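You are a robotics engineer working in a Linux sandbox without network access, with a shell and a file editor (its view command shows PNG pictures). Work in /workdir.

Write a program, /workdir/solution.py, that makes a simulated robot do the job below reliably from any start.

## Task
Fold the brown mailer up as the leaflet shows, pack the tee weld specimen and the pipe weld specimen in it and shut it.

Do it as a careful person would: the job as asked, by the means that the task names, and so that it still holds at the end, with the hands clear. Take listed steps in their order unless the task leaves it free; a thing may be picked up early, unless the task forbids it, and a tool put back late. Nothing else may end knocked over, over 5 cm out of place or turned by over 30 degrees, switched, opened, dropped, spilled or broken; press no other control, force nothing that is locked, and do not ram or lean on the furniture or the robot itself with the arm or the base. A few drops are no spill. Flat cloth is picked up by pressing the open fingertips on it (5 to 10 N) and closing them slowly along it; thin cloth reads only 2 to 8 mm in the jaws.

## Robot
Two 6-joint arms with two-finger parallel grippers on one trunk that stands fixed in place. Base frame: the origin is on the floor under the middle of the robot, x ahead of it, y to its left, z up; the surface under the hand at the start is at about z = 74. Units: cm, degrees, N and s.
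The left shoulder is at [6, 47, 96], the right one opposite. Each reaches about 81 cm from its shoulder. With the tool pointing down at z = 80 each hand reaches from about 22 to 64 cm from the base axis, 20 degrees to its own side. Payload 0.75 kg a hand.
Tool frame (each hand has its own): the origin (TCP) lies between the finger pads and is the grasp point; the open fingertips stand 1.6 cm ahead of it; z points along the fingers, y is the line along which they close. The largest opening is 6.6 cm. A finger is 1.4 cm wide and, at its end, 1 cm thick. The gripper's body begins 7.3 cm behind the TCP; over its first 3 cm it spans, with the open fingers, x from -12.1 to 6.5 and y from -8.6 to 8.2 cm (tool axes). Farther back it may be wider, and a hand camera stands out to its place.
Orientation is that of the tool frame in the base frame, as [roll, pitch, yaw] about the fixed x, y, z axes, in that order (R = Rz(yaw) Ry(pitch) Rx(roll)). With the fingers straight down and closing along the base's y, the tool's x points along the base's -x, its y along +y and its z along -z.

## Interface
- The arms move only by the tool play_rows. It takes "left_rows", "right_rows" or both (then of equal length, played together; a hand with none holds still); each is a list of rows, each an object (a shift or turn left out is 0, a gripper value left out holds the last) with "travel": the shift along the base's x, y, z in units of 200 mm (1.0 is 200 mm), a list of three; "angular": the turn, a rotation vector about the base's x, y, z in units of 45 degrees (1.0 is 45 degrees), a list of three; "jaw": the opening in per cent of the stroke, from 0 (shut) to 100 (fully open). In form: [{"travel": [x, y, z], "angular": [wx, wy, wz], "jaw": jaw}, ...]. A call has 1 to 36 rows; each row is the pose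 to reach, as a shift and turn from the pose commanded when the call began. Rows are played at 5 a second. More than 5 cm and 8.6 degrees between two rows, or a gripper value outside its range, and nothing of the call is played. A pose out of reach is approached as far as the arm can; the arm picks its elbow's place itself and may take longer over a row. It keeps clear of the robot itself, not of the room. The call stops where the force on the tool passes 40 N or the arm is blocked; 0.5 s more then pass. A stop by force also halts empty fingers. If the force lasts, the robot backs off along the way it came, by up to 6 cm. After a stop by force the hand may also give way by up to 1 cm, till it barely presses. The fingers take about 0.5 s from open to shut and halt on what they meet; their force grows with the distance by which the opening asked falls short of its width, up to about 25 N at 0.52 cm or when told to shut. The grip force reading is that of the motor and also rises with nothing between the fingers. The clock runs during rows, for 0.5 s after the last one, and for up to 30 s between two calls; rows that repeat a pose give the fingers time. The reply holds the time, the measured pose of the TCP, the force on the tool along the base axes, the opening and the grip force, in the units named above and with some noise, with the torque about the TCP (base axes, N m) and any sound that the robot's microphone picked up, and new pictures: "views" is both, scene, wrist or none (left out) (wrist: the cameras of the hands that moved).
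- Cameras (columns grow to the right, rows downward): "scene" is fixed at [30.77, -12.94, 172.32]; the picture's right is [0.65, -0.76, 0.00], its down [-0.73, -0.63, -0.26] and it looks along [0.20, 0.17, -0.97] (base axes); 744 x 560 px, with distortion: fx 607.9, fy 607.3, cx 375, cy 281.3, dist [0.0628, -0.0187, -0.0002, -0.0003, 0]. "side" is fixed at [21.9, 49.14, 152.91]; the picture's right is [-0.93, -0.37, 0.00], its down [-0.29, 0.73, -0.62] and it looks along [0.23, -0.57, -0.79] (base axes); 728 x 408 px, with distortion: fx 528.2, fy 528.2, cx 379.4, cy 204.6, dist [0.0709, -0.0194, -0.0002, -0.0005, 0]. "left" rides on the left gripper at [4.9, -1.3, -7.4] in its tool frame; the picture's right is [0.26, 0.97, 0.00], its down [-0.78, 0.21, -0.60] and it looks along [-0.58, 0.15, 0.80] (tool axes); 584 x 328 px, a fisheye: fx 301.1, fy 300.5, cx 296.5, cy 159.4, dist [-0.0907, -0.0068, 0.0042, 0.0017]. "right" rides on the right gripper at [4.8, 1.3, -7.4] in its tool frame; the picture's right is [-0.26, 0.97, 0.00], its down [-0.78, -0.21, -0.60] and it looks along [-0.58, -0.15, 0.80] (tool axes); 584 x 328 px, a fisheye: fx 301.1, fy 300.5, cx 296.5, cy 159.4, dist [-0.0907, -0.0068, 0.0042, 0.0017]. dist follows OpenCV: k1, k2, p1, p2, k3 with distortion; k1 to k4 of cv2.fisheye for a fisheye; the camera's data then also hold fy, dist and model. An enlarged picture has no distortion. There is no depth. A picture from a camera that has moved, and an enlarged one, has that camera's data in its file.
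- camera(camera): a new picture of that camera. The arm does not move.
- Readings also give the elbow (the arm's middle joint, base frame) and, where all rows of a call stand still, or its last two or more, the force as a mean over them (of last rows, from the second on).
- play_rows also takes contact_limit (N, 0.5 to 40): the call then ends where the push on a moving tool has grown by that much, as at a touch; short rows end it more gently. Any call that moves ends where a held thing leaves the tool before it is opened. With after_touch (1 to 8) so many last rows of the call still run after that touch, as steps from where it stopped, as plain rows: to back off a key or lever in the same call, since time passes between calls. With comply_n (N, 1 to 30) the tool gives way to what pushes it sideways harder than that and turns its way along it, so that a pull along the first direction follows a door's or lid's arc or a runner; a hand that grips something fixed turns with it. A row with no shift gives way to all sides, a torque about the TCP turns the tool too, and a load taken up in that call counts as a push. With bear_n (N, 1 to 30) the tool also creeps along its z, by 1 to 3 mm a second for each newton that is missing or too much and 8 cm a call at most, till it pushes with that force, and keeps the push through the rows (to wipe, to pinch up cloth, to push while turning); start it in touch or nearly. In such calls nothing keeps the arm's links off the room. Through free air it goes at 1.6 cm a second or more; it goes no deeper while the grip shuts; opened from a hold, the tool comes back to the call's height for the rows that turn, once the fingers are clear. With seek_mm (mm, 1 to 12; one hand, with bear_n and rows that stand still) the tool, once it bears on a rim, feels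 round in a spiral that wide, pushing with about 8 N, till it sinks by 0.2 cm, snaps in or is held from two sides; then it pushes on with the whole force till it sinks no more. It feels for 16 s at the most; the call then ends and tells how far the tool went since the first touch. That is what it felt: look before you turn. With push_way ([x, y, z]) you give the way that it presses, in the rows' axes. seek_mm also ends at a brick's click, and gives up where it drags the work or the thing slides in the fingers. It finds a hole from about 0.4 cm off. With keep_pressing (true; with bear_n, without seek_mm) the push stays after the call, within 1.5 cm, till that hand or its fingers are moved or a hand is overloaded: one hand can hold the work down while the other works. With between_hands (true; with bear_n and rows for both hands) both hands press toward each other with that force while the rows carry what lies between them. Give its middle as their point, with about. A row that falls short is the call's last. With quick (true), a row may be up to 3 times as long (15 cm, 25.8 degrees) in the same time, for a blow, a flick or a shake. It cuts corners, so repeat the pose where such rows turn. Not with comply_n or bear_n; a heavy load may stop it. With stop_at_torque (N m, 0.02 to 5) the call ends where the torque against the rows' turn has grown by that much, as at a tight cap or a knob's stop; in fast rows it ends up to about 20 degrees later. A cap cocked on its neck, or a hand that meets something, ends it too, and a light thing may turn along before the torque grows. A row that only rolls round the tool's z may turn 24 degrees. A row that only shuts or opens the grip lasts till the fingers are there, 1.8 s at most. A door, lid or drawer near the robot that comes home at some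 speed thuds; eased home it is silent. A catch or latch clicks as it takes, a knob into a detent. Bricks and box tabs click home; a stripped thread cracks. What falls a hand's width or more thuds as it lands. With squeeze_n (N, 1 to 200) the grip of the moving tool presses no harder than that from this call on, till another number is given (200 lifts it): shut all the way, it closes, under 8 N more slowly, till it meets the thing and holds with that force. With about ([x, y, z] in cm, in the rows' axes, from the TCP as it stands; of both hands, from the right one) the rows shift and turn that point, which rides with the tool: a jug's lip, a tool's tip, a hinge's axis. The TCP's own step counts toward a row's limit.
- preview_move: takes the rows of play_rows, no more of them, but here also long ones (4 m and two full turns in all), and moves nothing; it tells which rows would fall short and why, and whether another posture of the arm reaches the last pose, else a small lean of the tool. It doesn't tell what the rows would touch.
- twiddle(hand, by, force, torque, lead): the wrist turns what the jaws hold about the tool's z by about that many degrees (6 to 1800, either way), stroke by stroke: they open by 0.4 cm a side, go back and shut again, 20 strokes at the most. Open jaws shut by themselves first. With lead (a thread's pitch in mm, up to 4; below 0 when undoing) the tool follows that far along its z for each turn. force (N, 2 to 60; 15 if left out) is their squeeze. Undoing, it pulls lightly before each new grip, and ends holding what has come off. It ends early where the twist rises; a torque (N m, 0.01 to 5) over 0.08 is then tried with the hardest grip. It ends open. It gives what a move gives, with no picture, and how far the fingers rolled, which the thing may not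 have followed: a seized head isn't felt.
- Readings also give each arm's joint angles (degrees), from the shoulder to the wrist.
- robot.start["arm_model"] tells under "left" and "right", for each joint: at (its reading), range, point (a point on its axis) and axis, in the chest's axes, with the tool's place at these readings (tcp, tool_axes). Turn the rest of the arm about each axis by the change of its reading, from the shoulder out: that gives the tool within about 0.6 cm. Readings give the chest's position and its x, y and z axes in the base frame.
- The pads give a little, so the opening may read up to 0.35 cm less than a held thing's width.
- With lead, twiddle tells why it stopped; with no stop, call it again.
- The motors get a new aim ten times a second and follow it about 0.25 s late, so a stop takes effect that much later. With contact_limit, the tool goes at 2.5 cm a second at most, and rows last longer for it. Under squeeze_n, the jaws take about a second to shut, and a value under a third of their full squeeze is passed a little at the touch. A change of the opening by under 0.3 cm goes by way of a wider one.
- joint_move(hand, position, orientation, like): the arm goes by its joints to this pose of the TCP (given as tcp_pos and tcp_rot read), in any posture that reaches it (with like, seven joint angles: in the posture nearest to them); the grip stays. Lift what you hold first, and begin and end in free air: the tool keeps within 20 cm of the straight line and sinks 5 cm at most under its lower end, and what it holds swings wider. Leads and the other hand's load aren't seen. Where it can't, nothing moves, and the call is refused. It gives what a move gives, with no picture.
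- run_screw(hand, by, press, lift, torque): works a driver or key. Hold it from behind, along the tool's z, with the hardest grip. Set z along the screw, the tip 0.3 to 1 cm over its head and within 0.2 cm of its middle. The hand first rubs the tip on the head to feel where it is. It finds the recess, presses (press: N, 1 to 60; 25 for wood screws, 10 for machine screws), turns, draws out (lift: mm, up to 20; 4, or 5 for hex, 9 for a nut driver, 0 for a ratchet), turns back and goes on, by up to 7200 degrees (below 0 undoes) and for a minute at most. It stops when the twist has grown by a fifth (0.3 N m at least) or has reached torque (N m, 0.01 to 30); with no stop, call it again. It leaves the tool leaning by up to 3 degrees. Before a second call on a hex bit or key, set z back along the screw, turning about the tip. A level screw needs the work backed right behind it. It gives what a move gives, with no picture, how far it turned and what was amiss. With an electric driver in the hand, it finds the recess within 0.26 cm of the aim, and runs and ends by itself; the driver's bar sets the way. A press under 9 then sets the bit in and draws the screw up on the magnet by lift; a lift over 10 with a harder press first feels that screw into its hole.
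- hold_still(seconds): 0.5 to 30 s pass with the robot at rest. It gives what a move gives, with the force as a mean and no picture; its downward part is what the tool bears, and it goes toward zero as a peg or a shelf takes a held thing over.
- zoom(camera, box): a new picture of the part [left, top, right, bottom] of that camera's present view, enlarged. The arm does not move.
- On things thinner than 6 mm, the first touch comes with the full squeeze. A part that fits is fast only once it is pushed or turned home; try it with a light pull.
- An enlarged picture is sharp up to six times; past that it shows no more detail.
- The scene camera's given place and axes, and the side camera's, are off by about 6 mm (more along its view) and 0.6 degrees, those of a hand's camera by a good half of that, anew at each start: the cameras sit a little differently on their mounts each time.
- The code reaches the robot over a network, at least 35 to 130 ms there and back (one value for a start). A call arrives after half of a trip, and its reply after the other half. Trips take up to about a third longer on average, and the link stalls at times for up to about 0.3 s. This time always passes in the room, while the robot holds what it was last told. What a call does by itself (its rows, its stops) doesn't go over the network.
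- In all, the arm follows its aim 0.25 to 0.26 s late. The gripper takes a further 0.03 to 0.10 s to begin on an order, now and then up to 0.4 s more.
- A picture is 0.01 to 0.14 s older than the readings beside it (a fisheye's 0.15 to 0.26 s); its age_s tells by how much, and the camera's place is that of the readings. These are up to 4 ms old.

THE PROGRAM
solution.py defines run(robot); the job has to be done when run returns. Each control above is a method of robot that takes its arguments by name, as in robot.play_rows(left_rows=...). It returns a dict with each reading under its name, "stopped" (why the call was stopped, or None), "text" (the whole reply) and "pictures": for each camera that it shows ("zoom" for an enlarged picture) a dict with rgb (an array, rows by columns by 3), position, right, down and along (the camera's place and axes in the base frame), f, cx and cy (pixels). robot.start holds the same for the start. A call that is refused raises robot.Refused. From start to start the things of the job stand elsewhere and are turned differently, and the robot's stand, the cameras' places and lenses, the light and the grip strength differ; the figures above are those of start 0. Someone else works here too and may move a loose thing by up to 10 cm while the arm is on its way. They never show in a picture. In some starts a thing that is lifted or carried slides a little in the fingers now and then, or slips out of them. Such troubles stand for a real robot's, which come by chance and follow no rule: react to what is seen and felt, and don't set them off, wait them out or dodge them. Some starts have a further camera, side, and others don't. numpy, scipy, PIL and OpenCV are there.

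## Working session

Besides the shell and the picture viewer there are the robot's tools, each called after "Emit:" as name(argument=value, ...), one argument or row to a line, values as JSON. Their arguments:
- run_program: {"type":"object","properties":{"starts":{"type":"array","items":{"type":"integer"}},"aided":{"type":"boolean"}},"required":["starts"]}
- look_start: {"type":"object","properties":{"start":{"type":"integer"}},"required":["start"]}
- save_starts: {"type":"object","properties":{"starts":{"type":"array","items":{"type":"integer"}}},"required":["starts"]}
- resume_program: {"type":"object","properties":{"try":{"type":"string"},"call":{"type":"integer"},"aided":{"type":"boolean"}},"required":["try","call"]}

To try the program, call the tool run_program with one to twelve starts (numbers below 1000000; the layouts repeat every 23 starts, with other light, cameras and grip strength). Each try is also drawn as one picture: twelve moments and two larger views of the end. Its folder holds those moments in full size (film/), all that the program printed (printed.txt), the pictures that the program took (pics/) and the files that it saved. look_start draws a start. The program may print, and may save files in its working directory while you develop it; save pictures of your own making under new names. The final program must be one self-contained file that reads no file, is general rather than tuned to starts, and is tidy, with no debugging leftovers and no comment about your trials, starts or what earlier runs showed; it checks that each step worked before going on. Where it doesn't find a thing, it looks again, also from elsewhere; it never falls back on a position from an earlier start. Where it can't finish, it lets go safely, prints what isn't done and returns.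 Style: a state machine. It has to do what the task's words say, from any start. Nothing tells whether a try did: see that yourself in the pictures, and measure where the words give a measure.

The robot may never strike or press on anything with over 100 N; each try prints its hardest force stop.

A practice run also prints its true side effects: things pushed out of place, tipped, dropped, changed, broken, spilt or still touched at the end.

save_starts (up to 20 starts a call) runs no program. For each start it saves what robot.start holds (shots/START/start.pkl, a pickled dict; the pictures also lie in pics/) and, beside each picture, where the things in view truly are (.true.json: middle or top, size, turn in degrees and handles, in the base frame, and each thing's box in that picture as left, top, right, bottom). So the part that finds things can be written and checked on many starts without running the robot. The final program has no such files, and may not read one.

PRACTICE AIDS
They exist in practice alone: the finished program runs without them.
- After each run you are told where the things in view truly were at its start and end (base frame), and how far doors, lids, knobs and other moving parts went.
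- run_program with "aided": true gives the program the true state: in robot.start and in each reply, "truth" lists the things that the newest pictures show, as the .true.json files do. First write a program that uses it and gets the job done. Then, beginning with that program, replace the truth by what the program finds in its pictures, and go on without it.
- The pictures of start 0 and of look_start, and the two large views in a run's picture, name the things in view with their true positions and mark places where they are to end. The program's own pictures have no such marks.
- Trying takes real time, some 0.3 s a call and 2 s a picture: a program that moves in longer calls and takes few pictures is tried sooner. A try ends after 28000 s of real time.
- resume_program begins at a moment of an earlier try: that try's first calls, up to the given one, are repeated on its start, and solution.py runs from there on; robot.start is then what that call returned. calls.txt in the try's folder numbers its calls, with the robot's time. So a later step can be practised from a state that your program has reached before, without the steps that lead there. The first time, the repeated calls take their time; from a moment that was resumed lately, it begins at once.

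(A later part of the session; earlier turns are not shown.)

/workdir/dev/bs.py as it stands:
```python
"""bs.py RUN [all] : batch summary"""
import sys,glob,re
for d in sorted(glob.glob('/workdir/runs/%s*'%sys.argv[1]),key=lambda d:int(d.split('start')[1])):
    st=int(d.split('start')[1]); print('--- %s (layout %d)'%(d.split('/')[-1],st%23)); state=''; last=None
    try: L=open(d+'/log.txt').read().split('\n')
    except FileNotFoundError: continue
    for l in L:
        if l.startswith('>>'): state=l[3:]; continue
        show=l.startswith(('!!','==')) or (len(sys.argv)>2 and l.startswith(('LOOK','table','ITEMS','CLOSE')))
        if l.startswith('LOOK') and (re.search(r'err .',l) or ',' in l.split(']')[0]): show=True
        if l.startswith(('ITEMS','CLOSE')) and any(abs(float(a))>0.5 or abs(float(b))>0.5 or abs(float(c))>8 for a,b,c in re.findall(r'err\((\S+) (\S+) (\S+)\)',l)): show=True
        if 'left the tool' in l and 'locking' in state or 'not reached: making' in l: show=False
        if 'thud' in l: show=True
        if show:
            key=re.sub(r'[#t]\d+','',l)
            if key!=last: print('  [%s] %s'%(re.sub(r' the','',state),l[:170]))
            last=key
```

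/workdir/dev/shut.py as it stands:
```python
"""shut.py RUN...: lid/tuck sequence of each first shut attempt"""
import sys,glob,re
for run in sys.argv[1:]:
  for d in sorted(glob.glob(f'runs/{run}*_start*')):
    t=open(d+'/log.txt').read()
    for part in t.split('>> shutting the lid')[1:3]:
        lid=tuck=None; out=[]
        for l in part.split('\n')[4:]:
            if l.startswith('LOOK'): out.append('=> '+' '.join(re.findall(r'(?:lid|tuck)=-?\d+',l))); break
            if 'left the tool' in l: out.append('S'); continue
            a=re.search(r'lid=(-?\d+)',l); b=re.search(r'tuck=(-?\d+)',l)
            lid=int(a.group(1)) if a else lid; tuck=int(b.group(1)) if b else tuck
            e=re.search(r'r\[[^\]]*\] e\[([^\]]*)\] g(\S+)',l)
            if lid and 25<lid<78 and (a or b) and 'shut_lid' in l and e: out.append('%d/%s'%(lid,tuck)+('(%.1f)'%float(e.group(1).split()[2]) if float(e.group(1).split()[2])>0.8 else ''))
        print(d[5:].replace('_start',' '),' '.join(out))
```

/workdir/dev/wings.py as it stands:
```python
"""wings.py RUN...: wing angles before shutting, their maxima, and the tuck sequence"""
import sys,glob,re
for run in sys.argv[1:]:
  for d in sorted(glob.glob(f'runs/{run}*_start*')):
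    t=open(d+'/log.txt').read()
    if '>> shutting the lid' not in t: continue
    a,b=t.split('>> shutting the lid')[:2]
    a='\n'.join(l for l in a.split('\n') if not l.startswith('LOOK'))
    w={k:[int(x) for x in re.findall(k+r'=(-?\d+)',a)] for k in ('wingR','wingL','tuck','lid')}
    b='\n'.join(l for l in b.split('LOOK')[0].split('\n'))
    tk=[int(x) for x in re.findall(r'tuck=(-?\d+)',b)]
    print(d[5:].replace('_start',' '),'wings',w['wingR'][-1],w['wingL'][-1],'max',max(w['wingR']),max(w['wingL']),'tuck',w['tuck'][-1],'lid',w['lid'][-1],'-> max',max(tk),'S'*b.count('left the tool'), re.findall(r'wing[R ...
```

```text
truly, parts that move: brown mailer right inner wall turns from 90 (shut) to 0 (open) degrees: -0 at the start, -0 to 110 on the way, 96.9 at the end; brown mailer right wall top turns from 90 (shut) to 0 (open) degrees: -0 at the start, -0 to 99.2 on the way, 82.3 at the end; brown mailer right outer wall turns from 90 (shut) to 0 (open) degrees: -0 at the start, -0.1 to 90.4 on the way, 89.6 at the end; brown mailer right back ear turns from 90 (shut) to 0 (open) degrees: 0 at the start, -30.5 to 145.8 on the way, 89.5 at the end; brown mailer right front ear turns from 90 (shut) to 0 (open) degrees: -0 at the start, -42.3 to 149.9 on the way, 89.4 at the end; brown mailer right lid wing turns from 90 (shut) to 0 (open) degrees: 0 at the start, -17 to 148.2 on the way, 89 at the end; brown mailer back wall turns from 90 (shut) to 0 (open) degrees: -0 at the start, -0 to 148.9 on the way, 91.3 at the end; brown mailer left outer wall turns from 90 (shut) to 0 (open) degrees: -0 at the start, -0.1 to 90.4 on the way, 89.5 at the end

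start 303: the program ran to its end; ended at 1077 s after 484 calls; force stops 0; side effects: none; picture: runs/084_start303/film.png
truly, at the start (base frame, cm): brown mailer middle [33.4, -2.2, 74.1], turned -75.0 degrees; tee weld specimen middle [51.6, -22.1, 74.8], turned 96.0 degrees; brown mailer inside top [33.7, -2.1, 74.3], turned -75.0 degrees; pipe weld specimen middle [53.9, 25.4, 74.8], turned 24.0 degrees; monitor power key middle [49.2, -64.4, 102.2], slid to -0.0 (shut 0.0, open 0.2); brown mailer left wall top middle [29.4, 12.9, 74.1], turned to -0.0 degrees (shut 90.0, open 0.0); brown mailer left inner wall middle [28.6, 16.0, 74.1], turned to -0.0 degrees (shut 90.0, open 0.0); brown mailer left outer wall middle [30.2, 9.7, 74.1], turned to -0.0 degrees (shut 90.0, open 0.0); brown mailer left back ear middle [38.2, 10.7, 74.1], turned to 0.0 degrees (shut 90.0, open 0.0); brown mailer left front ear middle [22.8, 6.7, 74.1], turned to -0.0 degrees (shut 90.0, open 0.0); brown mailer left lid wing middle [46.3, 11.9, 74.1], turned to 0.0 degrees (shut 90.0, open 0.0); teaching monitor middle [32.7, -91.5, 121.9], turned to 0.0 degrees (shut -8.0, open 3.0); brown mailer back wall middle [41.2, -0.1, 74.1], turned to -0.0 degrees (shut 90.0, open 0.0); brown mailer front wall middle [25.5, -4.2, 74.1], turned to 0.0 degrees (shut 90.0, open 0.0); brown mailer lid middle [48.9, 1.9, 74.1], turned to -0.0 degrees (shut 90.0, open 0.0); screen lift column middle [41.3, -94.7, 93.3], slid to -0.0 (shut -5.0, open 15.0)
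truly, at the end (base frame, cm): brown mailer middle [36.0, -0.1, 74.1], turned -91.0 degrees; tee weld specimen middle [35.7, -3.4, 75.1], turned -1.0 degrees; brown mailer inside top [36.4, -0.1, 74.3], turned -91.0 degrees; pipe weld specimen middle [35.0, 2.9, 75.1], turned 9.0 degrees; brown mailer left wall top middle [36.1, 8.9, 80.1], turned to 83.2 degrees (shut 90.0, open 0.0); brown mailer right wall top middle [35.9, -9.2, 80.1], turned to 82.6 degrees (shut 90.0, open 0.0); brown mailer left front ear middle [33.2, 8.9, 77.0], turned to 89.4 degrees (shut 90.0, open 0.0); brown mailer right front ear middle [33.0, -9.1, 77.0], turned to 89.4 degrees (shut 90.0, open 0.0); brown mailer left outer wall middle [36.1, 9.2, 77.1], turned to 89.6 degrees (shut 90.0, open 0.0); brown mailer right outer wall middle [35.9, -9.5, 77.1], turned to 89.6 degrees (shut 90.0, open 0.0); brown mailer left inner wall middle [36.1, 8.5, 77.3], turned to 96.0 degrees (shut 90.0, open 0.0); brown mailer right lid wing middle [36.1, -8.4, 77.7], turned to 89.0 degrees (shut 90.0, open 0.0); brown mailer left lid wing middle [36.2, 7.9, 77.7], turned to 93.8 degrees (shut 90.0, open 0.0); brown mailer right inner wall middle [35.9, -8.8, 77.3], turned to 96.6 degrees (shut 90.0, open 0.0); brown mailer left back ear middle [39.0, 8.9, 76.9], turned to 89.5 degrees (shut 90.0, open 0.0); brown mailer right back ear middle [38.8, -9.2, 76.9], turned to 89.5 degrees (shut 90.0, open 0.0)
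truly, parts that move: monitor power key slides from 0 (shut) to 2 (open) mm: -0 at the start, -0 to -0 on the way, -0 at the end; brown mailer left wall top turns from 90 (shut) to 0 (open) degrees: -0 at the start, -0.8 to 99.2 on the way, 83.2 at the end; brown mailer left inner wall turns from 90 (shut) to 0 (open) degrees: -0 at the start, -0 to 110.6 on the way, 96 at the end; brown mailer left outer wall turns from 90 (shut) to 0 (open) degrees: -0 at the start, -0.1 to 90.4 on the way, 89.6 at the end; brown mailer left back ear turns from 90 (shut) to 0 (open) degrees: 0 at the start, -31.2 to 146.5 on the way, 89.5 at the end; brown mailer left front ear turns from 90 (shut) to 0 (open) degrees: -0 at the start, -45.4 to 151.5 on the way, 89.4 at the end; brown mailer left lid wing turns from 90 (shut) to 0 (open) degrees: 0 at the start, 0 to 159 on the way, 93.8 at the end; teaching monitor turns from -8 (shut) to 3 (open) degrees: 0 at the start, 0 to 0 on the way, 0 at the end

start 304: the program ran to its end; ended at 1167 s after 525 calls; force stops 0; side effects: none; picture: runs/084_start304/film.png
truly, at the start (base frame, cm): brown mailer middle [39.0, -1.8, 74.1], turned -52.0 degrees; tee weld specimen middle [63.0, -19.3, 74.8], turned -164.0 degrees; brown mailer inside top [39.3, -1.6, 74.3], turned -52.0 degrees; pipe weld specimen middle [54.4, 22.1, 74.8], turned 105.0 degrees; brown mailer left back ear middle [38.2, 11.9, 74.1], turned to 0.0 degrees (shut 90.0, open 0.0); brown mailer left lid wing middle [45.1, 16.3, 74.1], turned to 0.0 degrees (shut 90.0, open 0.0); brown mailer left wall top middle [29.3, 10.4, 74.1], turned to -0.0 degrees (shut 90.0, open 0.0); brown mailer left inner wall middle [27.3, 12.9,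 74.1], turned to -0.0 degrees (shut 90.0, open 0.0); brown mailer left outer wall middle [31.3, 7.8, 74.1], turned to -0.0 degrees (shut 90.0, open 0.0); brown mailer right front ear middle [39.7, -15.6, 74.1], turned to -0.0 degrees (shut 90.0, open 0.0); brown mailer back wall middle [45.3, 3.2, 74.1], turned to -0.0 degrees (shut 90.0, open 0.0); brown mailer right outer wall middle [46.6, -11.4, 74.1], turned to -0.0 degrees (shut 90.0, open 0.0); brown mailer lid middle [51.5, 8.2, 74.1], turned to -0.0 degrees (shut 90.0, open 0.0); brown mailer right wall top middle [48.7, -14.0, 74.1], turned to -0.0 degrees (shut 90.0, open 0.0); brown mailer front wall middle [32.7, -6.8, 74.1], turned to 0.0 degrees (shut 90.0, open 0.0); brown mailer right inner wall middle [50.7, -16.5, 74.1], turned to -0.0 degrees (shut 90.0, open 0.0)
truly, at the end (base frame, cm): brown mailer middle [38.4, 0.3, 74.1], turned -94.0 degrees; tee weld specimen middle [38.4, -3.1, 75.1], turned 86.0 degrees; brown mailer inside top [38.8, 0.3, 74.3], turned -94.0 degrees; pipe weld specimen middle [37.7, 3.5, 75.1], turned 87.0 degrees; brown mailer left wall top middle [39.0, 9.3, 80.1], turned to 83.4 degrees (shut 90.0, open 0.0); brown mailer right wall top middle [37.8, -8.7, 80.1], turned to 83.5 degrees (shut 90.0, open 0.0); brown mailer left front ear middle [36.1, 9.5, 77.0], turned to 89.4 degrees (shut 90.0, open 0.0); brown mailer left outer wall middle [39.0, 9.7, 77.1], turned to 89.6 degrees (shut 90.0, open 0.0); brown mailer right outer wall middle [37.7, -9.0, 77.1], turned to 89.6 degrees (shut 90.0, open 0.0); brown mailer right front ear middle [34.8, -8.4, 77.0], turned to 89.4 degrees (shut 90.0, open 0.0); brown mailer left inner wall middle [39.0, 9.0, 77.3],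 turned to 95.9 degrees (shut 90.0, open 0.0); brown mailer left lid wing middle [39.0, 8.4, 77.7], turned to 92.6 degrees (shut 90.0, open 0.0); brown mailer right lid wing middle [37.9, -7.9, 77.7], turned to 89.0 degrees (shut 90.0, open 0.0); brown mailer right inner wall middle [37.8, -8.3, 77.3], turned to 95.7 degrees (shut 90.0, open 0.0); brown mailer right back ear middle [40.6, -8.8, 76.9], turned to 89.5 degrees (shut 90.0, open 0.0); brown mailer left back ear middle [41.8, 9.1, 76.9], turned to 89.5 degrees (shut 90.0, open 0.0)
truly, parts that move: brown mailer left back ear turns from 90 (shut) to 0 (open) degrees: 0 at the start, -33.7 to 147.7 on the way, 89.5 at the end; brown mailer left lid wing turns from 90 (shut) to 0 (open) degrees: 0 at the start, 0 to 157 on the way, 92.6 at the end; brown mailer left wall top turns from 90 (shut) to 0 (open) degrees: -0 at the start, -0.8 to 99.3 on the way, 83.4 at the end; brown mailer left inner wall turns from 90 (shut) to 0 (open) degrees: -0 at the start, -0 to 110.4 on the way, 95.9 at the end; brown mailer left outer wall turns from 90 (shut) to 0 (open) degrees: -0 at the start, -0.1 to 90.4 on the way, 89.6 at the end; brown mailer right front ear turns from 90 (shut) to 0 (open) degrees: -0 at the start, -44.2 to 146.2 on the way, 89.4 at the end; brown mailer back wall turns from 90 (shut) to 0 (open) degrees: -0 at the start, -0 to 149.5 on the way, 91.3 at the end; brown mailer right outer wall turns from 90 (shut) to 0 (open) degrees: -0 at the start, -0.1 to 90.4 on the way, 89.6 at the end

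start 305: the program ran to its end; ended at 1112 s after 527 calls; force stops 0; side effects: none; picture: runs/084_start305/film.png
truly, at the start (base frame, cm): brown mailer middle [35.2, -5.2, 74.1], turned -116.0 degrees; tee weld specimen middle [37.4, -36.9, 74.8], turned 137.0 degrees; brown mailer inside top [35.6, -5.4, 74.3], turned -116.0 degrees; pipe weld specimen middle [59.8, 18.1, 74.8], turned 57.0 degrees; brown mailer right lid wing middle [45.0, -21.6, 74.1], turned to 0.0 degrees (shut 90.0, open 0.0); brown mailer right back ear middle [37.3, -18.8, 74.1], turned to 0.0 degrees (shut 90.0, open 0.0); brown mailer right inner wall middle [26.8, -22.0, 74.1], turned to 0.0 degrees (shut 90.0, open 0.0); brown mailer right wall top middle [28.3, -19.1, 74.1], turned to -0.0 degrees (shut 90.0, open 0.0); brown mailer right outer wall middle [29.7, -16.2, 74.1], turned to -0.0 degrees (shut 90.0, open 0.0); brown mailer lid middle [49.6, -12.3, 74.1], turned to -0.0 degrees (shut 90.0, open 0.0); brown mailer back wall middle [42.5, -8.8, 74.1], turned to -0.0 degrees (shut 90.0, open 0.0); brown mailer tuck flap middle [56.3, -15.7, 74.1], turned to -0.0 degrees (shut 90.0, open 0.0); brown mailer right front ear middle [23.1, -11.7, 74.1], turned to -0.0 degrees (shut 90.0, open 0.0); brown mailer front wall middle [28.0, -1.6, 74.1], turned to 0.0 degrees (shut 90.0, open 0.0); brown mailer left lid wing middle [54.2, -3.1, 74.1], turned to 0.0 degrees (shut 90.0, open 0.0); monitor power key middle [49.2, -69.4, 102.2], slid to -0.0 (shut 0.0, open 0.2)
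truly, at the end (base frame, cm): brown mailer middle [37.3, 0.8, 74.1], turned -90.0 degrees; tee weld specimen middle [36.1, -2.5, 75.1], turned -90.0 degrees; brown mailer inside top [37.7, 0.8, 74.3], turned -90.0 degrees; pipe weld specimen middle [36.0, 4.3, 75.1], turned 44.0 degrees; brown mailer left wall top middle [37.4, 9.8, 80.1], turned to 84.3 degrees (shut 90.0, open 0.0); brown mailer right wall top middle [37.3, -8.2, 80.1], turned to 81.2 degrees (shut 90.0, open 0.0); brown mailer left front ear middle [34.4, 9.8, 77.0], turned to 89.4 degrees (shut 90.0, open 0.0); brown mailer left outer wall middle [37.4, 10.2, 77.1], turned to 89.6 degrees (shut 90.0, open 0.0); brown mailer left inner wall middle [37.4, 9.4, 77.3], turned to 95.0 degrees (shut 90.0, open 0.0); brown mailer left lid wing middle [37.5, 8.8, 77.7], turned to 94.5 degrees (shut 90.0, open 0.0); brown mailer right front ear middle [34.4, -8.2, 77.0], turned to 89.4 degrees (shut 90.0, open 0.0); brown mailer right outer wall middle [37.3, -8.5, 77.1], turned to 89.6 degrees (shut 90.0, open 0.0); brown mailer right inner wall middle [37.3, -7.8, 77.3], turned to 98.0 degrees (shut 90.0, open 0.0); brown mailer right lid wing middle [37.4, -7.4, 77.7], turned to 90.0 degrees (shut 90.0, open 0.0); brown mailer left back ear middle [40.2, 9.8, 76.9], turned to 89.5 degrees (shut 90.0, open 0.0); brown mailer right back ear middle [40.1, -8.2, 76.9], turned to 89.5 degrees (shut 90.0, open 0.0)
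truly, parts that move: brown mailer right lid wing turns from 90 (shut) to 0 (open) degrees: 0 at the start, -17.5 to 153 on the way, 90 at the end; brown mailer right back ear turns from 90 (shut) to 0 (open) degrees: 0 at the start, -27.4 to 146.6 on the way, 89.5 at the end; brown mailer right inner wall turns from 90 (shut) to 0 (open) degrees: 0 at the start, -0.1 to 110.9 on the way, 98 at the end; brown mailer right wall top turns from 90 (shut) to 0 (open) degrees: -0 at the start, -0 to 99 on the way, 81.2 at the end; brown mailer right outer wall turns from 90 (shut) to 0 (open) degrees: -0 at the start, -0.1 to 90.3 on the way, 89.6 at the end; brown mailer lid turns from 90 (shut) to 0 (open) degrees: -0 at the start, -0.1 to 91.6 on the way, 91.6 at the end; brown mailer back wall turns from 90 (shut) to 0 (open) degrees: -0 at the start, -0 to 147.6 on the way, 91 at the end; brown mailer tuck flap turns from 90 (shut) to 0 (open) degrees: -0 at the start, -0 to 120.6 on the way, 87.9 at the end

start 306: the program ran to its end; ended at 1157 s after 529 calls; force stops 0; side effects: none; picture: runs/084_start306/film.png
truly, at the start (base frame, cm): brown mailer middle [37.6, -12.5, 74.1], turned -103.0 degrees; tee weld specimen middle [52.3, -32.7, 74.8], turned -21.0 degrees; brown mailer inside top [38.0, -12.6, 74.3], turned -103.0 degrees; pipe weld specimen middle [52.1, 21.7, 74.8], turned -51.0 degrees; brown mailer right back ear middle [42.9, -25.2, 74.1], turned to 0.0 degrees (shut 90.0, open 0.0); brown mailer right outer wall middle [34.9, -24.5, 74.1], turned to -0.0 degrees (shut 90.0, open 0.0); brown mailer right wall top middle [34.1, -27.7, 74.1], turned to -0.0 degrees (shut 90.0, open 0.0); brown mailer right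 lid wing middle [51.0, -26.2, 74.1], turned to 0.0 degrees (shut 90.0, open 0.0); brown mailer right inner wall middle [33.4, -30.8, 74.1], turned to -0.0 degrees (shut 90.0, open 0.0); brown mailer back wall middle [45.5, -14.3, 74.1], turned to -0.0 degrees (shut 90.0, open 0.0); brown mailer lid middle [53.3, -16.1, 74.1], turned to -0.0 degrees (shut 90.0, open 0.0); brown mailer right front ear middle [27.3, -21.7, 74.1], turned to -0.0 degrees (shut 90.0, open 0.0); brown mailer tuck flap middle [60.6, -17.8, 74.1], turned to -0.0 degrees (shut 90.0, open 0.0); brown mailer front wall middle [29.8, -10.7, 74.1], turned to 0.0 degrees (shut 90.0, open 0.0); brown mailer left front ear middle [32.4, 0.2, 74.1], turned to -0.0 degrees (shut 90.0, open 0.0); brown mailer left back ear middle [47.9, -3.3, 74.1], turned to 0.0 degrees (shut 90.0, open 0.0)
truly, at the end (base frame, cm): brown mailer middle [36.5, 0.6, 74.1], turned -89.0 degrees; tee weld specimen middle [35.7, -2.5, 75.1], turned -87.0 degrees; brown mailer inside top [36.9, 0.6, 74.3], turned -89.0 degrees; pipe weld specimen middle [36.1, 3.9, 75.1], turned -65.0 degrees; brown mailer left wall top middle [36.3, 9.6, 80.1], turned to 82.6 degrees (shut 90.0, open 0.0); brown mailer right wall top middle [36.7, -8.4, 80.1], turned to 83.0 degrees (shut 90.0, open 0.0); brown mailer left front ear middle [33.1, 9.5, 77.2], turned to 89.4 degrees (shut 90.0, open 0.0); brown mailer left outer wall middle [36.3, 9.9, 77.1], turned to 89.6 degrees (shut 90.0, open 0.0); brown mailer left lid wing middle [36.4, 8.8, 77.7], turned to 89.0 degrees (shut 90.0, open 0.0); brown mailer left inner wall middle [36.3, 9.2, 77.3], turned to 96.6 degrees (shut 90.0, open 0.0); brown mailer right front ear middle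 [33.6, -8.5, 77.2], turned to 89.6 degrees (shut 90.0, open 0.0); brown mailer right outer wall middle [36.8, -8.8, 77.1], turned to 89.6 degrees (shut 90.0, open 0.0); brown mailer right inner wall middle [36.7, -8.1, 77.3], turned to 96.2 degrees (shut 90.0, open 0.0); brown mailer right lid wing middle [36.8, -7.6, 77.7], turned to 90.5 degrees (shut 90.0, open 0.0); brown mailer left back ear middle [39.1, 9.7, 76.9], turned to 89.5 degrees (shut 90.0, open 0.0); brown mailer right back ear middle [39.6, -8.4, 76.9], turned to 89.5 degrees (shut 90.0, open 0.0)
truly, parts that move: brown mailer right back ear turns from 90 (shut) to 0 (open) degrees: 0 at the start, -28.7 to 145 on the way, 89.5 at the end; brown mailer right outer wall turns from 90 (shut) to 0 (open) degrees: -0 at the start, -0.1 to 90.4 on the way, 89.6 at the end; brown mailer right wall top turns from 90 (shut) to 0 (open) degrees: -0 at the start, -0 to 99 on the way, 83 at the end; brown mailer right lid wing turns from 90 (shut) to 0 (open) degrees: 0 at the start, -17.7 to 153.5 on the way, 90.5 at the end; brown mailer right inner wall turns from 90 (shut) to 0 (open) degrees: -0 at the start, -0.1 to 110.4 on the way, 96.2 at the end; brown mailer back wall turns from 90 (shut) to 0 (open) degrees: -0 at the start, -0 to 148.4 on the way, 91.3 at the end; brown mailer lid turns from 90 (shut) to 0 (open) degrees: -0 at the start, -0.8 to 91.4 on the way, 91.3 at the end; brown mailer right front ear turns from 90 (shut) to 0 (open) degrees: -0 at the start, -41.3 to 159.4 on the way, 89.6 at the end

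start 307: the program ran to its end; ended at 1239 s after 571 calls; force stops 0; side effects: none; picture: runs/084_start307/film.png
truly, at the start (base frame, cm): brown mailer middle [38.0, -0.8, 74.1], turned -160.0 degrees; tee weld specimen middle [40.0, -31.9, 74.8], turned 20.0 degrees; brown mailer inside top [38.1, -1.2, 74.3], turned -160.0 degrees; pipe weld specimen middle [69.5, 18.9, 74.8], turned 9.0 degrees; brown mailer right back ear middle [30.1, -12.1, 74.1], turned to 0.0 degrees (shut 90.0, open 0.0); brown mailer right lid wing middle [33.6, -19.4, 74.1], turned to 0.0 degrees (shut 90.0, open 0.0); brown mailer back wall middle [40.7, -8.5, 74.1], turned to -0.0 degrees (shut 90.0, open 0.0); brown mailer lid middle [43.4, -15.9, 74.1], turned to -0.0 degrees (shut 90.0, open 0.0); brown mailer right outer wall middle [26.4, -5.0, 74.1], turned to -0.0 degrees (shut 90.0, open 0.0); brown mailer right wall top middle [23.3, -6.1, 74.1], turned to -0.0 degrees (shut 90.0, open 0.0); brown mailer right inner wall middle [20.3, -7.1, 74.1], turned to -0.0 degrees (shut 90.0, open 0.0); brown mailer tuck flap middle [45.9, -23.1, 74.1], turned to -0.0 degrees (shut 90.0, open 0.0); brown mailer right front ear middle [24.7, 2.9, 74.1], turned to -0.0 degrees (shut 90.0, open 0.0); short square tube offcut middle [62.2, 87.7, 106.1], turned 135.0 degrees; long square tube offcut middle [52.3, 97.6, 108.1], turned 120.0 degrees; brown mailer left lid wing middle [53.1, -12.5, 74.1], turned to 0.0 degrees (shut 90.0, open 0.0)
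truly, at the end (base frame, cm): brown mailer middle [36.7, 1.3, 74.1], turned -91.0 degrees; tee weld specimen middle [36.5, -2.1, 75.1], turned 0.0 degrees; brown mailer inside top [37.1, 1.3, 74.3], turned -91.0 degrees; pipe weld specimen middle [36.4, 4.8, 75.1], turned -7.0 degrees; brown mailer left wall top middle [36.8, 10.3, 80.1], turned to 82.1 degrees (shut 90.0, open 0.0); brown mailer right wall top middle [36.6, -7.7, 80.1], turned to 83.5 degrees (shut 90.0, open 0.0); brown mailer left front ear middle [33.9, 10.4, 77.0], turned to 89.4 degrees (shut 90.0, open 0.0); brown mailer left outer wall middle [36.8, 10.7, 77.1], turned to 89.6 degrees (shut 90.0, open 0.0); brown mailer left inner wall middle [36.8, 10.0, 77.3], turned to 97.2 degrees (shut 90.0, open 0.0); brown mailer left lid wing middle [37.0, 9.4, 77.7], turned to 94.0 degrees (shut 90.0, open 0.0); brown mailer right front ear middle [33.6, -7.7, 77.0], turned to 89.4 degrees (shut 90.0, open 0.0); brown mailer right outer wall middle [36.6, -8.0, 77.1], turned to 89.6 degrees (shut 90.0, open 0.0); brown mailer right lid wing middle [36.7, -6.9, 77.7], turned to 89.0 degrees (shut 90.0, open 0.0); brown mailer right inner wall middle [36.6, -7.3, 77.3], turned to 95.8 degrees (shut 90.0, open 0.0); brown mailer left back ear middle [39.7, 10.3, 76.9], turned to 89.5 degrees (shut 90.0, open 0.0); brown mailer right back ear middle [39.4, -7.7, 76.9], turned to 89.5 degrees (shut 90.0, open 0.0)
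truly, parts that move: brown mailer right back ear turns from 90 (shut) to 0 (open) degrees: 0 at the start, -29.3 to 147.1 on the way, 89.5 at the end; brown mailer right lid wing turns from 90 (shut) to 0 (open) degrees: 0 at the start, -17.6 to 150.1 on the way, 89 at the end; brown mailer back wall turns from 90 (shut) to 0 (open) degrees: -0 at the start, -0 to 148.6 on the way, 91.2 at the end; brown mailer lid turns from 90 (shut) to 0 (open) degrees: -0 at the start, -1.6 to 91.5 on the way, 91.5 at the end; brown mailer right outer wall turns from 90 (shut) to 0 (open) degrees: -0 at the start, -0.1 to 90.1 on the way, 89.6 at the end; brown mailer right wall top turns from 90 (shut) to 0 (open) degrees: -0 at the start, -0 to 99 on the way, 83.5 at the end; brown mailer right inner wall turns from 90 (shut) to 0 (open) degrees: -0 at the start, -0 to 110.8 on the way, 95.8 at the end; brown mailer tuck flap turns from 90 (shut) to 0 (open) degrees: -0 at the start, -0 to 120 on the way, 88.1 at the end

start 308: the program ran to its end; ended at 1073 s after 495 calls; force stops 0; side effects: none; picture: runs/084_start308/film.png
truly, at the start (base frame, cm): brown mailer middle [32.7, -14.4, 74.1], turned -79.0 degrees; tee weld specimen middle [52.4, -40.0, 74.8], turned -166.0 degrees; brown mailer inside top [33.1, -14.3, 74.3], turned -79.0 degrees; pipe weld specimen middle [43.7, 13.5, 74.8], turned -90.0 degrees; brown mailer left inner wall middle [28.9, 4.0, 74.1], turned to -0.0 degrees (shut 90.0, open 0.0); brown mailer left wall top middle [29.6, 0.9, 74.1], turned to -0.0 degrees (shut 90.0, open 0.0); brown mailer left back ear middle [38.2, -1.8, 74.1], turned to 0.0 degrees (shut 90.0, open 0.0); brown mailer left outer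 wall middle [30.2, -2.3, 74.1], turned to -0.0 degrees (shut 90.0, open 0.0); brown mailer right inner wall middle [36.4, -32.8, 74.1], turned to -0.0 degrees (shut 90.0, open 0.0); brown mailer left lid wing middle [46.4, -1.1, 74.1], turned to 0.0 degrees (shut 90.0, open 0.0); brown mailer right wall top middle [35.8, -29.7, 74.1], turned to -0.0 degrees (shut 90.0, open 0.0); brown mailer left front ear middle [22.6, -5.0, 74.1], turned to -0.0 degrees (shut 90.0, open 0.0); brown mailer right outer wall middle [35.1, -26.5, 74.1], turned to -0.0 degrees (shut 90.0, open 0.0); brown mailer back wall middle [40.6, -12.8, 74.1], turned to -0.0 degrees (shut 90.0, open 0.0); brown mailer right back ear middle [42.7, -23.8, 74.1], turned to 0.0 degrees (shut 90.0, open 0.0); brown mailer right front ear middle [27.1, -27.0, 74.1], turned to -0.0 degrees (shut 90.0, open 0.0)
truly, at the end (base frame, cm): brown mailer middle [37.3, 0.4, 74.1], turned -90.0 degrees; tee weld specimen middle [37.3, -2.9, 75.1], turned 90.0 degrees; brown mailer inside top [37.7, 0.4, 74.3], turned -90.0 degrees; brown mailer left wall top middle [37.3, 9.4, 80.1], turned to 85.6 degrees (shut 90.0, open 0.0); brown mailer right wall top middle [37.4, -8.6, 80.1], turned to 83.4 degrees (shut 90.0, open 0.0); brown mailer left front ear middle [34.3, 9.4, 77.0], turned to 89.4 degrees (shut 90.0, open 0.0); brown mailer left outer wall middle [37.3, 9.8, 77.1], turned to 89.5 degrees (shut 90.0, open 0.0); brown mailer right front ear middle [34.4, -8.6, 77.0], turned to 89.4 degrees (shut 90.0, open 0.0); brown mailer right outer wall middle [37.4, -8.9, 77.1], turned to 89.6 degrees (shut 90.0, open 0.0); brown mailer left inner wall middle [37.3, 9.1, 77.2], turned to 93.7 degrees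 (shut 90.0, open 0.0); brown mailer left lid wing middle [37.4, 8.5, 77.7], turned to 94.5 degrees (shut 90.0, open 0.0); brown mailer right inner wall middle [37.3, -8.2, 77.3], turned to 95.9 degrees (shut 90.0, open 0.0); brown mailer right lid wing middle [37.5, -7.6, 77.7], turned to 95.6 degrees (shut 90.0, open 0.0); brown mailer left back ear middle [40.1, 9.4, 76.9], turned to 89.5 degrees (shut 90.0, open 0.0); brown mailer right back ear middle [40.2, -8.6, 76.9], turned to 89.5 degrees (shut 90.0, open 0.0); brown mailer lid middle [37.3, 0.4, 79.8], turned to 91.4 degrees (shut 90.0, open 0.0)
truly, parts that move: brown mailer left inner wall turns from 90 (shut) to 0 (open) degrees: -0 at the start, -0 to 110.5 on the way, 93.7 at the end; brown mailer left wall top turns from 90 (shut) to 0 (open) degrees: -0 at the start, -0.8 to 98.8 on the way, 85.6 at the end; brown mailer left back ear turns from 90 (shut) to 0 (open) degrees: 0 at the start, -36.2 to 147.7 on the way, 89.5 at the end; brown mailer left outer wall turns from 90 (shut) to 0 (open) degrees: -0 at the start, -0.1 to 90.3 on the way, 89.5 at the end; brown mailer right inner wall turns from 90 (shut) to 0 (open) degrees: -0 at the start, -0 to 110.1 on the way, 95.9 at the end; brown mailer left lid wing turns from 90 (shut) to 0 (open) degrees: 0 at the start, 0 to 160.3 on the way, 94.5 at the end; brown mailer right wall top turns from 90 (shut) to 0 (open) degrees: -0 at the start, -0 to 99.4 on the way, 83.4 at the end; brown mailer left front ear turns from 90 (shut) to 0 (open) degrees: -0 at the start, -34.4 to 146.7 on the way, 89.4 at the end

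start 309: the program ran to its end; ended at 1110 s after 496 calls; force stops 0; side effects: none; picture: runs/084_start309/film.png
truly, at the start (base frame, cm): brown mailer middle [29.5, 7.2, 74.1], turned -91.0 degrees; tee weld specimen middle [39.0, -12.1, 74.8], turned 169.0 degrees; brown mailer inside top [29.9, 7.1, 74.3], turned -91.0 degrees; pipe weld specimen middle [48.9, 44.9, 74.8], turned 128.0 degrees; brown mailer left inner wall middle [29.9, 25.9, 74.1], turned to -0.0 degrees (shut 90.0, open 0.0); brown mailer left wall top middle [29.8, 22.7, 74.1], turned to -0.0 degrees (shut 90.0, open 0.0); brown mailer left outer wall middle [29.8, 19.5, 74.1], turned to -0.0 degrees (shut 90.0, open 0.0); brown mailer left back ear middle [37.7, 18.2, 74.1], turned to 0.0 degrees (shut 90.0, open 0.0); brown mailer left lid wing middle [45.8, 17.1, 74.1], turned to 0.0 degrees (shut 90.0, open 0.0); brown mailer right outer wall middle [29.2, -5.1, 74.1], turned to -0.0 degrees (shut 90.0, open 0.0); brown mailer left front ear middle [21.8, 18.6, 74.1], turned to -0.0 degrees (shut 90.0, open 0.0); brown mailer right wall top middle [29.1, -8.4, 74.1], turned to -0.0 degrees (shut 90.0, open 0.0); brown mailer right front ear middle [21.2, -3.9, 74.1], turned to -0.0 degrees (shut 90.0, open 0.0); brown mailer right back ear middle [37.1, -4.3, 74.1], turned to 0.0 degrees (shut 90.0, open 0.0); brown mailer right inner wall middle [29.0, -11.6, 74.1], turned to -0.0 degrees (shut 90.0, open 0.0); brown mailer front wall middle [21.4, 7.4, 74.1], turned to 0.0 degrees (shut 90.0, open 0.0)
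truly, at the end (base frame, cm): brown mailer middle [37.5, 0.5, 74.1], turned -91.0 degrees; tee weld specimen middle [37.8, -2.9, 75.1], turned 89.0 degrees; brown mailer inside top [37.9, 0.5, 74.3], turned -91.0 degrees; pipe weld specimen middle [37.3, 3.7, 75.1], turned 97.0 degrees; brown mailer left wall top middle [37.7, 9.5, 80.1], turned to 83.7 degrees (shut 90.0, open 0.0); brown mailer right wall top middle [37.3, -8.5, 80.1], turned to 84.6 degrees (shut 90.0, open 0.0); brown mailer left front ear middle [34.8, 9.6, 77.0], turned to 89.4 degrees (shut 90.0, open 0.0); brown mailer left outer wall middle [37.7, 9.8, 77.1], turned to 89.6 degrees (shut 90.0, open 0.0); brown mailer left inner wall middle [37.7, 9.1, 77.3], turned to 95.5 degrees (shut 90.0, open 0.0); brown mailer right front ear middle [34.4, -8.5, 77.0], turned to 89.4 degrees (shut 90.0, open 0.0); brown mailer left lid wing middle [37.8, 8.5, 77.7], turned to 96.4 degrees (shut 90.0, open 0.0); brown mailer right outer wall middle [37.3, -8.9, 77.1], turned to 89.5 degrees (shut 90.0, open 0.0); brown mailer right inner wall middle [37.3, -8.1, 77.2], turned to 94.7 degrees (shut 90.0, open 0.0); brown mailer right lid wing middle [37.5, -7.3, 77.7], turned to 100.0 degrees (shut 90.0, open 0.0); brown mailer left back ear middle [40.5, 9.4, 76.9], turned to 89.5 degrees (shut 90.0, open 0.0); brown mailer right back ear middle [40.2, -8.6, 76.9], turned to 89.5 degrees (shut 90.0, open 0.0)
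truly, parts that move: brown mailer left inner wall turns from 90 (shut) to 0 (open) degrees: -0 at the start, -0 to 110.3 on the way, 95.5 at the end; brown mailer left wall top turns from 90 (shut) to 0 (open) degrees: -0 at the start, -0.8 to 99.2 on the way, 83.7 at the end; brown mailer left outer wall turns from 90 (shut) to 0 (open) degrees: -0 at the start, -0.1 to 90.4 on the way, 89.6 at the end; brown mailer left back ear turns from 90 (shut) to 0 (open) degrees: 0 at the start, -30.3 to 145.9 on the way, 89.5 at the end; brown mailer left lid wing turns from 90 (shut) to 0 (open) degrees: 0 at the start, 0 to 163.1 on the way, 96.4 at the end; brown mailer right outer wall turns from 90 (shut) to 0 (open) degrees: -0 at the start, -0.1 to 90.4 on the way, 89.5 at the end; brown mailer left front ear turns from 90 (shut) to 0 (open) degrees: -0 at the start, -39.4 to 151.8 on the way, 89.4 at the end; brown mailer right wall top turns from 90 (shut) to 0 (open) degrees: -0 at the start, -0 to 99.3 on the way, 84.6 at the end

start 310: the program ran to its end; ended at 1101 s after 503 calls; force stops 0; side effects: none; picture: runs/084_start310/film.png
truly, at the start (base frame, cm): brown mailer middle [35.3, -15.4, 74.1], turned -72.0 degrees; tee weld specimen middle [48.9, -28.1, 74.8], turned 68.0 degrees; brown mailer inside top [35.7, -15.3, 74.3], turned -72.0 degrees; pipe weld specimen middle [54.2, 16.6, 74.8], turned -142.0 degrees; brown mailer right inner wall middle [41.2, -33.3, 74.1], turned to -0.0 degrees (shut 90.0, open 0.0); brown mailer right wall top middle [40.2, -30.2, 74.1], turned to -0.0 degrees (shut 90.0, open 0.0); brown mailer right outer wall middle [39.2, -27.1, 74.1], turned to -0.0 degrees (shut 90.0, open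 0.0); brown mailer right back ear middle [46.4, -23.6, 74.1], turned to 0.0 degrees (shut 90.0, open 0.0); brown mailer right front ear middle [31.3, -28.6, 74.1], turned to -0.0 degrees (shut 90.0, open 0.0); brown mailer left inner wall middle [29.5, 2.4, 74.1], turned to -0.0 degrees (shut 90.0, open 0.0); brown mailer left wall top middle [30.5, -0.6, 74.1], turned to -0.0 degrees (shut 90.0, open 0.0); brown mailer left outer wall middle [31.5, -3.7, 74.1], turned to -0.0 degrees (shut 90.0, open 0.0); brown mailer right lid wing middle [53.8, -20.2, 74.1], turned to 0.0 degrees (shut 90.0, open 0.0); brown mailer left front ear middle [24.3, -7.2, 74.1], turned to -0.0 degrees (shut 90.0, open 0.0); brown mailer left back ear middle [39.4, -2.3, 74.1], turned to 0.0 degrees (shut 90.0, open 0.0); brown mailer back wall middle [43.1, -12.9, 74.1], turned to -0.0 degrees (shut 90.0, open 0.0)
truly, at the end (base frame, cm): brown mailer middle [38.3, 0.2, 74.1], turned -91.0 degrees; tee weld specimen middle [38.1, -3.0, 75.1], turned -1.0 degrees; brown mailer inside top [38.7, 0.2, 74.3], turned -91.0 degrees; pipe weld specimen middle [37.8, 3.5, 75.1], turned -158.0 degrees; brown mailer left wall top middle [38.4, 9.2, 80.1], turned to 81.2 degrees (shut 90.0, open 0.0); brown mailer right wall top middle [38.2, -8.8, 80.1], turned to 83.1 degrees (shut 90.0, open 0.0); brown mailer left front ear middle [35.5, 9.2, 77.0], turned to 89.4 degrees (shut 90.0, open 0.0); brown mailer left outer wall middle [38.4, 9.5, 77.1], turned to 89.6 degrees (shut 90.0, open 0.0); brown mailer left inner wall middle [38.4, 8.8, 77.3], turned to 98.0 degrees (shut 90.0, open 0.0); brown mailer left lid wing middle [38.5, 8.2, 77.7], turned to 95.4 degrees (shut 90.0, open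 0.0); brown mailer right front ear middle [35.2, -8.8, 77.0], turned to 89.4 degrees (shut 90.0, open 0.0); brown mailer right outer wall middle [38.1, -9.2, 77.1], turned to 89.6 degrees (shut 90.0, open 0.0); brown mailer right lid wing middle [38.3, -8.1, 77.7], turned to 89.1 degrees (shut 90.0, open 0.0); brown mailer right inner wall middle [38.2, -8.5, 77.3], turned to 96.1 degrees (shut 90.0, open 0.0); brown mailer left back ear middle [41.3, 9.2, 76.9], turned to 89.5 degrees (shut 90.0, open 0.0); brown mailer right back ear middle [41.0, -8.9, 76.9], turned to 89.5 degrees (shut 90.0, open 0.0)
truly, parts that move: brown mailer right inner wall turns from 90 (shut) to 0 (open) degrees: -0 at the start, -0 to 110.6 on the way, 96.1 at the end; brown mailer right wall top turns from 90 (shut) to 0 (open) degrees: -0 at the start, -0 to 99.2 on the way, 83.1 at the end; brown mailer right outer wall turns from 90 (shut) to 0 (open) degrees: -0 at the start, -0.1 to 90.4 on the way, 89.6 at the end; brown mailer right back ear turns from 90 (shut) to 0 (open) degrees: 0 at the start, -27.9 to 145.2 on the way, 89.5 at the end; brown mailer right front ear turns from 90 (shut) to 0 (open) degrees: -0 at the start, -42.3 to 151.1 on the way, 89.4 at the end; brown mailer left inner wall turns from 90 (shut) to 0 (open) degrees: -0 at the start, -0 to 110.5 on the way, 98 at the end; brown mailer left wall top turns from 90 (shut) to 0 (open) degrees: -0 at the start, -0.7 to 99.1 on the way, 81.2 at the end; brown mailer left outer wall turns from 90 (shut) to 0 (open) degrees: -0 at the start, -0.1 to 90.4 on the way, 89.6 at the end

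start 311: the program ran to its end; ended at 1048 s after 481 calls; force stops 0; side effects: none; picture: runs/084_start311/film.png
truly, at the start (base frame, cm): brown mailer middle [28.7, 0.8, 74.1], turned -61.0 degrees; tee weld specimen middle [51.5, -25.3, 74.8], turned -125.0 degrees; brown mailer inside top [29.0, 1.0, 74.3], turned -61.0 degrees; pipe weld specimen middle [52.1, 17.8, 74.8], turned 140.0 degrees; brown mailer left back ear middle [30.2, 14.5, 74.1], turned to 0.0 degrees (shut 90.0, open 0.0); brown mailer back wall middle [35.8, 4.8, 74.1], turned to -0.0 degrees (shut 90.0, open 0.0); brown mailer left lid wing middle [37.7, 17.7, 74.1], turned to 0.0 degrees (shut 90.0, open 0.0); brown mailer left outer wall middle [22.7, 11.5, 74.1], turned to -0.0 degrees (shut 90.0, open 0.0); brown mailer lid middle [42.7, 8.6, 74.1], turned to -0.0 degrees (shut 90.0, open 0.0); brown mailer left wall top middle [21.1, 14.4, 74.1], turned to -0.0 degrees (shut 90.0, open 0.0); brown mailer right front ear middle [27.2, -12.9, 74.1], turned to -0.0 degrees (shut 90.0, open 0.0); brown mailer left inner wall middle [19.5, 17.2, 74.1], turned to -0.0 degrees (shut 90.0, open 0.0); brown mailer right wall top middle [36.3, -12.8, 74.1], turned to -0.0 degrees (shut 90.0, open 0.0); brown mailer right inner wall middle [37.8, -15.6, 74.1], turned to -0.0 degrees (shut 90.0, open 0.0); brown mailer right outer wall middle [34.7, -9.9, 74.1], turned to -0.0 degrees (shut 90.0, open 0.0); brown mailer left front ear middle [16.3, 6.7, 74.1], turned to -0.0 degrees (shut 90.0, open 0.0)
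truly, at the end (base frame, cm): brown mailer middle [35.2, 0.5, 74.1], turned -90.0 degrees; tee weld specimen middle [35.8, -3.0, 75.1], turned 88.0 degrees; brown mailer inside top [35.6, 0.5, 74.3], turned -90.0 degrees; pipe weld specimen middle [34.4, 3.7, 75.1], turned 126.0 degrees; brown mailer left wall top middle [35.2, 9.5, 80.1], turned to 82.4 degrees (shut 90.0, open 0.0); brown mailer right wall top middle [35.2, -8.6, 80.1], turned to 82.8 degrees (shut 90.0, open 0.0); brown mailer left front ear middle [32.3, 9.5, 77.0], turned to 89.4 degrees (shut 90.0, open 0.0); brown mailer left outer wall middle [35.2, 9.8, 77.1], turned to 89.6 degrees (shut 90.0, open 0.0); brown mailer left inner wall middle [35.2, 9.1, 77.3], turned to 96.9 degrees (shut 90.0, open 0.0); brown mailer right front ear middle [32.2, -8.6, 77.0], turned to 89.4 degrees (shut 90.0, open 0.0); brown mailer left lid wing middle [35.3, 8.5, 77.7], turned to 94.9 degrees (shut 90.0, open 0.0); brown mailer right outer wall middle [35.2, -8.9, 77.1], turned to 89.6 degrees (shut 90.0, open 0.0); brown mailer right lid wing middle [35.3, -7.8, 77.7], turned to 89.3 degrees (shut 90.0, open 0.0); brown mailer right inner wall middle [35.2, -8.2, 77.3], turned to 96.4 degrees (shut 90.0, open 0.0); brown mailer left back ear middle [38.0, 9.5, 76.9], turned to 89.5 degrees (shut 90.0, open 0.0); brown mailer right back ear middle [38.0, -8.6, 76.9], turned to 89.5 degrees (shut 90.0, open 0.0)
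truly, parts that move: brown mailer left back ear turns from 90 (shut) to 0 (open) degrees: 0 at the start, -27.2 to 147.2 on the way, 89.5 at the end; brown mailer back wall turns from 90 (shut) to 0 (open) degrees: -0 at the start, -0 to 147.6 on the way, 91.3 at the end; brown mailer left lid wing turns from 90 (shut) to 0 (open) degrees: 0 at the start, 0 to 160.9 on the way, 94.9 at the end; brown mailer left outer wall turns from 90 (shut) to 0 (open) degrees: -0 at the start, -0.1 to 90.2 on the way, 89.6 at the end; brown mailer lid turns from 90 (shut) to 0 (open) degrees: -0 at the start, -0 to 91.4 on the way, 91.3 at the end; brown mailer left wall top turns from 90 (shut) to 0 (open) degrees: -0 at the start, -0.8 to 98.8 on the way, 82.4 at the end; brown mailer right front ear turns from 90 (shut) to 0 (open) degrees: -0 at the start, -46.2 to 148.6 on the way, 89.4 at the end; brown mailer left inner wall turns from 90 (shut) to 0 (open) degrees: -0 at the start, -0 to 109.3 on the way, 96.9 at the end
```

```bash
cd /workdir; cp -r src w/src_084; for d in runs/084_start*; do echo $d $(grep -h "== " $d/log.txt | cut -c1-110); done; python3 dev/shut.py 084; python3 dev/wings.py 084 | cut -c1-90; python3 dev/bs.py 084 | cut -c1-150 | awk '!s[substr($0,1,70)]++' | grep -v "LOOK\|== DONE" | head -50
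```

```text
runs/084_start300 == DONE t1099 {'lid': 91.4, 'tuck': 88.1, 'front': 89.2, 'back': 91.2}
runs/084_start301 == DONE t1084 {'lid': 91.3, 'tuck': 88.3, 'front': 89.2, 'back': 91.2}
runs/084_start302 == DONE t1044 {'lid': 91.3, 'tuck': 88.1, 'front': 83.8, 'back': 91.3}
runs/084_start303 == DONE t1044 {'lid': 91.5, 'tuck': 88.0, 'front': 89.2, 'back': 91.1}
runs/084_start304 == DONE t1134 {'lid': 91.4, 'tuck': 88.2, 'front': 89.1, 'back': 91.3}
runs/084_start305 == DONE t1080 {'lid': 91.6, 'tuck': 87.9, 'front': 89.4, 'back': 91.0}
runs/084_start306 == DONE t1123 {'lid': 91.3, 'tuck': 88.2, 'front': 84.8, 'back': 91.3}
runs/084_start307 == DONE t1206 {'lid': 91.5, 'tuck': 88.1, 'front': 89.1, 'back': 91.2}
runs/084_start308 == DONE t1040 {'lid': 91.4, 'tuck': 88.2, 'front': 89.2, 'back': 91.2}
runs/084_start309 == DONE t1076 {'lid': 91.4, 'tuck': 88.1, 'front': 89.2, 'back': 91.2}
runs/084_start310 == DONE t1067 {'lid': 91.3, 'tuck': 88.2, 'front': 89.1, 'back': 91.3}
runs/084_start311 == DONE t1015 {'lid': 91.3, 'tuck': 88.2, 'front': 89.1, 'back': 91.3}
084 300 28/106 S 66/120 66/103 71/101 => lid=92 tuck=87
084 301 64/128 64/111 71/101 => lid=87 tuck=90
084 302 66/105 64/99 67/99(0.9) => lid=92 tuck=94
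084 303 26/104 65/116 65/102 69/99 => lid=92 tuck=85
084 304 28/101 64/119 64/104 70/101 => lid=86 tuck=91
084 305 30/102 70/121 68/102 71/102 => lid=92 tuck=90
084 306 62/121 62/101 68/99 => lid=92 tuck=120
084 307 28/106 65/120 65/104 71/101 => lid=92 tuck=104
084 308 66/124 66/104 68/100 => lid=92 tuck=90
084 309 66/113 66/104 70/99 => lid=92 tuck=89
084 310 67/118 64/104 68/101 => lid=90 tuck=97
084 311 26/103 67/114 67/102 70/100 => lid=92 tuck=86
084 300 wings 88 97 max 149 163 tuck 48 lid 1 -> max 120 S []
084 301 wings 90 98 max 151 164 tuck 48 lid 2 -> max 128  []
084 302 wings 87 99 max 147 166 tuck 48 lid 2 -> max 105  ['wingR=89']
084 303 wings 87 94 max 149 158 tuck 48 lid 1 -> max 116  ['wingR=88']
084 304 wings 88 93 max 150 156 tuck 47 lid 1 -> max 119  []
084 305 wings 90 98 max 152 164 tuck 46 lid 1 -> max 121  ['wingL=94']
084 306 wings 91 86 max 152 158 tuck 47 lid 1 -> max 121  ['wingL=88']
084 307 wings 88 94 max 148 159 tuck 46 lid 2 -> max 120  []
084 308 wings 98 95 max 166 160 tuck 49 lid 1 -> max 124  ['wingR=96']
084 309 wings 100 97 max 168 163 tuck 48 lid 1 -> max 113  []
084 310 wings 89 97 max 148 163 tuck 48 lid 1 -> max 118  ['wingL=95']
084 311 wings 87 95 max 151 159 tuck 46 lid 2 -> max 114  ['wingR=88']
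--- 084_start300 (layout 1)
  [squaring blank #107 t169] !! not reached: squaring the blank
  [shutting lid #484 t1042] !! #491 stopped in row 7 (right hand): the held thing left the tool; the commanded pose is now the []
--- 084_start301 (layout 2)
  [raising a wing #119 t175] !! not reached: raising a wing
--- 084_start302 (layout 3)
  [squaring blank #94 t140] !! not reached: squaring the blank
--- 084_start303 (layout 4)
  [folding back wall #178 t316] !! not reached: folding the back wall
--- 084_start304 (layout 5)
  [making room #92 t142] CLOSE #95 pipe(54.8 22.0 0) m0.18 err(0.6 0.1 0)
  [making room #92 t142] CLOSE #98 pipe(54.8 22.0 0) m0.11 err(0.6 0.1 0)
  [squaring blank #108 t173] !! not reached: squaring the blank
  [folding back wall #226 t414] !! not reached: folding the back wall
  [packing pipe specimen #412 t892] CLOSE #415 pipe(54.1 28.2 0) m0.21 err(0.7 0.1 0)
  [packing pipe specimen #412 t892] CLOSE #418 pipe(54.1 28.1 0) m0.14 err(0.7 0.0 0)
--- 084_start305 (layout 6)
  [squaring blank #95 t144] !! not reached: squaring the blank
  [raising a wing #120 t182] !! not reached: raising a wing
--- 084_start306 (layout 7)
  [squaring blank #91 t137] !! not reached: squaring the blank
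  [raising a wing #117 t178] !! not reached: raising a wing
--- 084_start307 (layout 8)
  [making room #75 t108] !! #88 stopped in row 3 (right hand): the held thing left the tool; the commanded pose is now the []
  [making room #75 t108] !! trouble: stopped in row 3 (right hand): the held thing left the tool; the commanded pose is now the measured  @ ['clear', 
  [squaring blank #131 t208] !! not reached: squaring the blank
  [packing tee specimen #412 t870] CLOSE #415 tee(43.8 -51.9 20) m0.09 err(0.6 0.6 -0)
  [packing tee specimen #412 t870] CLOSE #418 err(9 9 9) none
  [packing tee specimen #412 t870] !! trouble: the tee specimen is not where it was seen @ ['pack', 'pick']
  [packing tee specimen #412 t870] !! not reached: packing the tee specimen
--- 084_start308 (layout 9)
  [making room #77 t109] CLOSE #80 pipe(44.5 13.7 0) m0.22 err(0.6 -0.0 0)
  [making room #77 t109] CLOSE #83 pipe(44.5 13.7 0) m0.15 err(0.6 -0.0 0)
  [squaring blank #92 t140] !! not reached: squaring the blank
  [packing pipe specimen #387 t810] CLOSE #390 pipe(50.0 20.2 0) m0.24 err(0.7 0.0 0)
  [packing pipe specimen #387 t810] CLOSE #393 pipe(50.0 20.2 0) m0.16 err(0.7 0.0 0)
--- 084_start309 (layout 10)
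  [raising a wing #108 t162] !! not reached: raising a wing
--- 084_start310 (layout 11)
  [squaring blank #108 t168] !! not reached: squaring the blank
--- 084_start311 (layout 12)
  [making room #75 t103] CLOSE #81 pipe(53.6 17.2 0) m0.12 err(0.6 -0.0 0)
  [squaring blank #91 t135] !! not reached: squaring the blank
```

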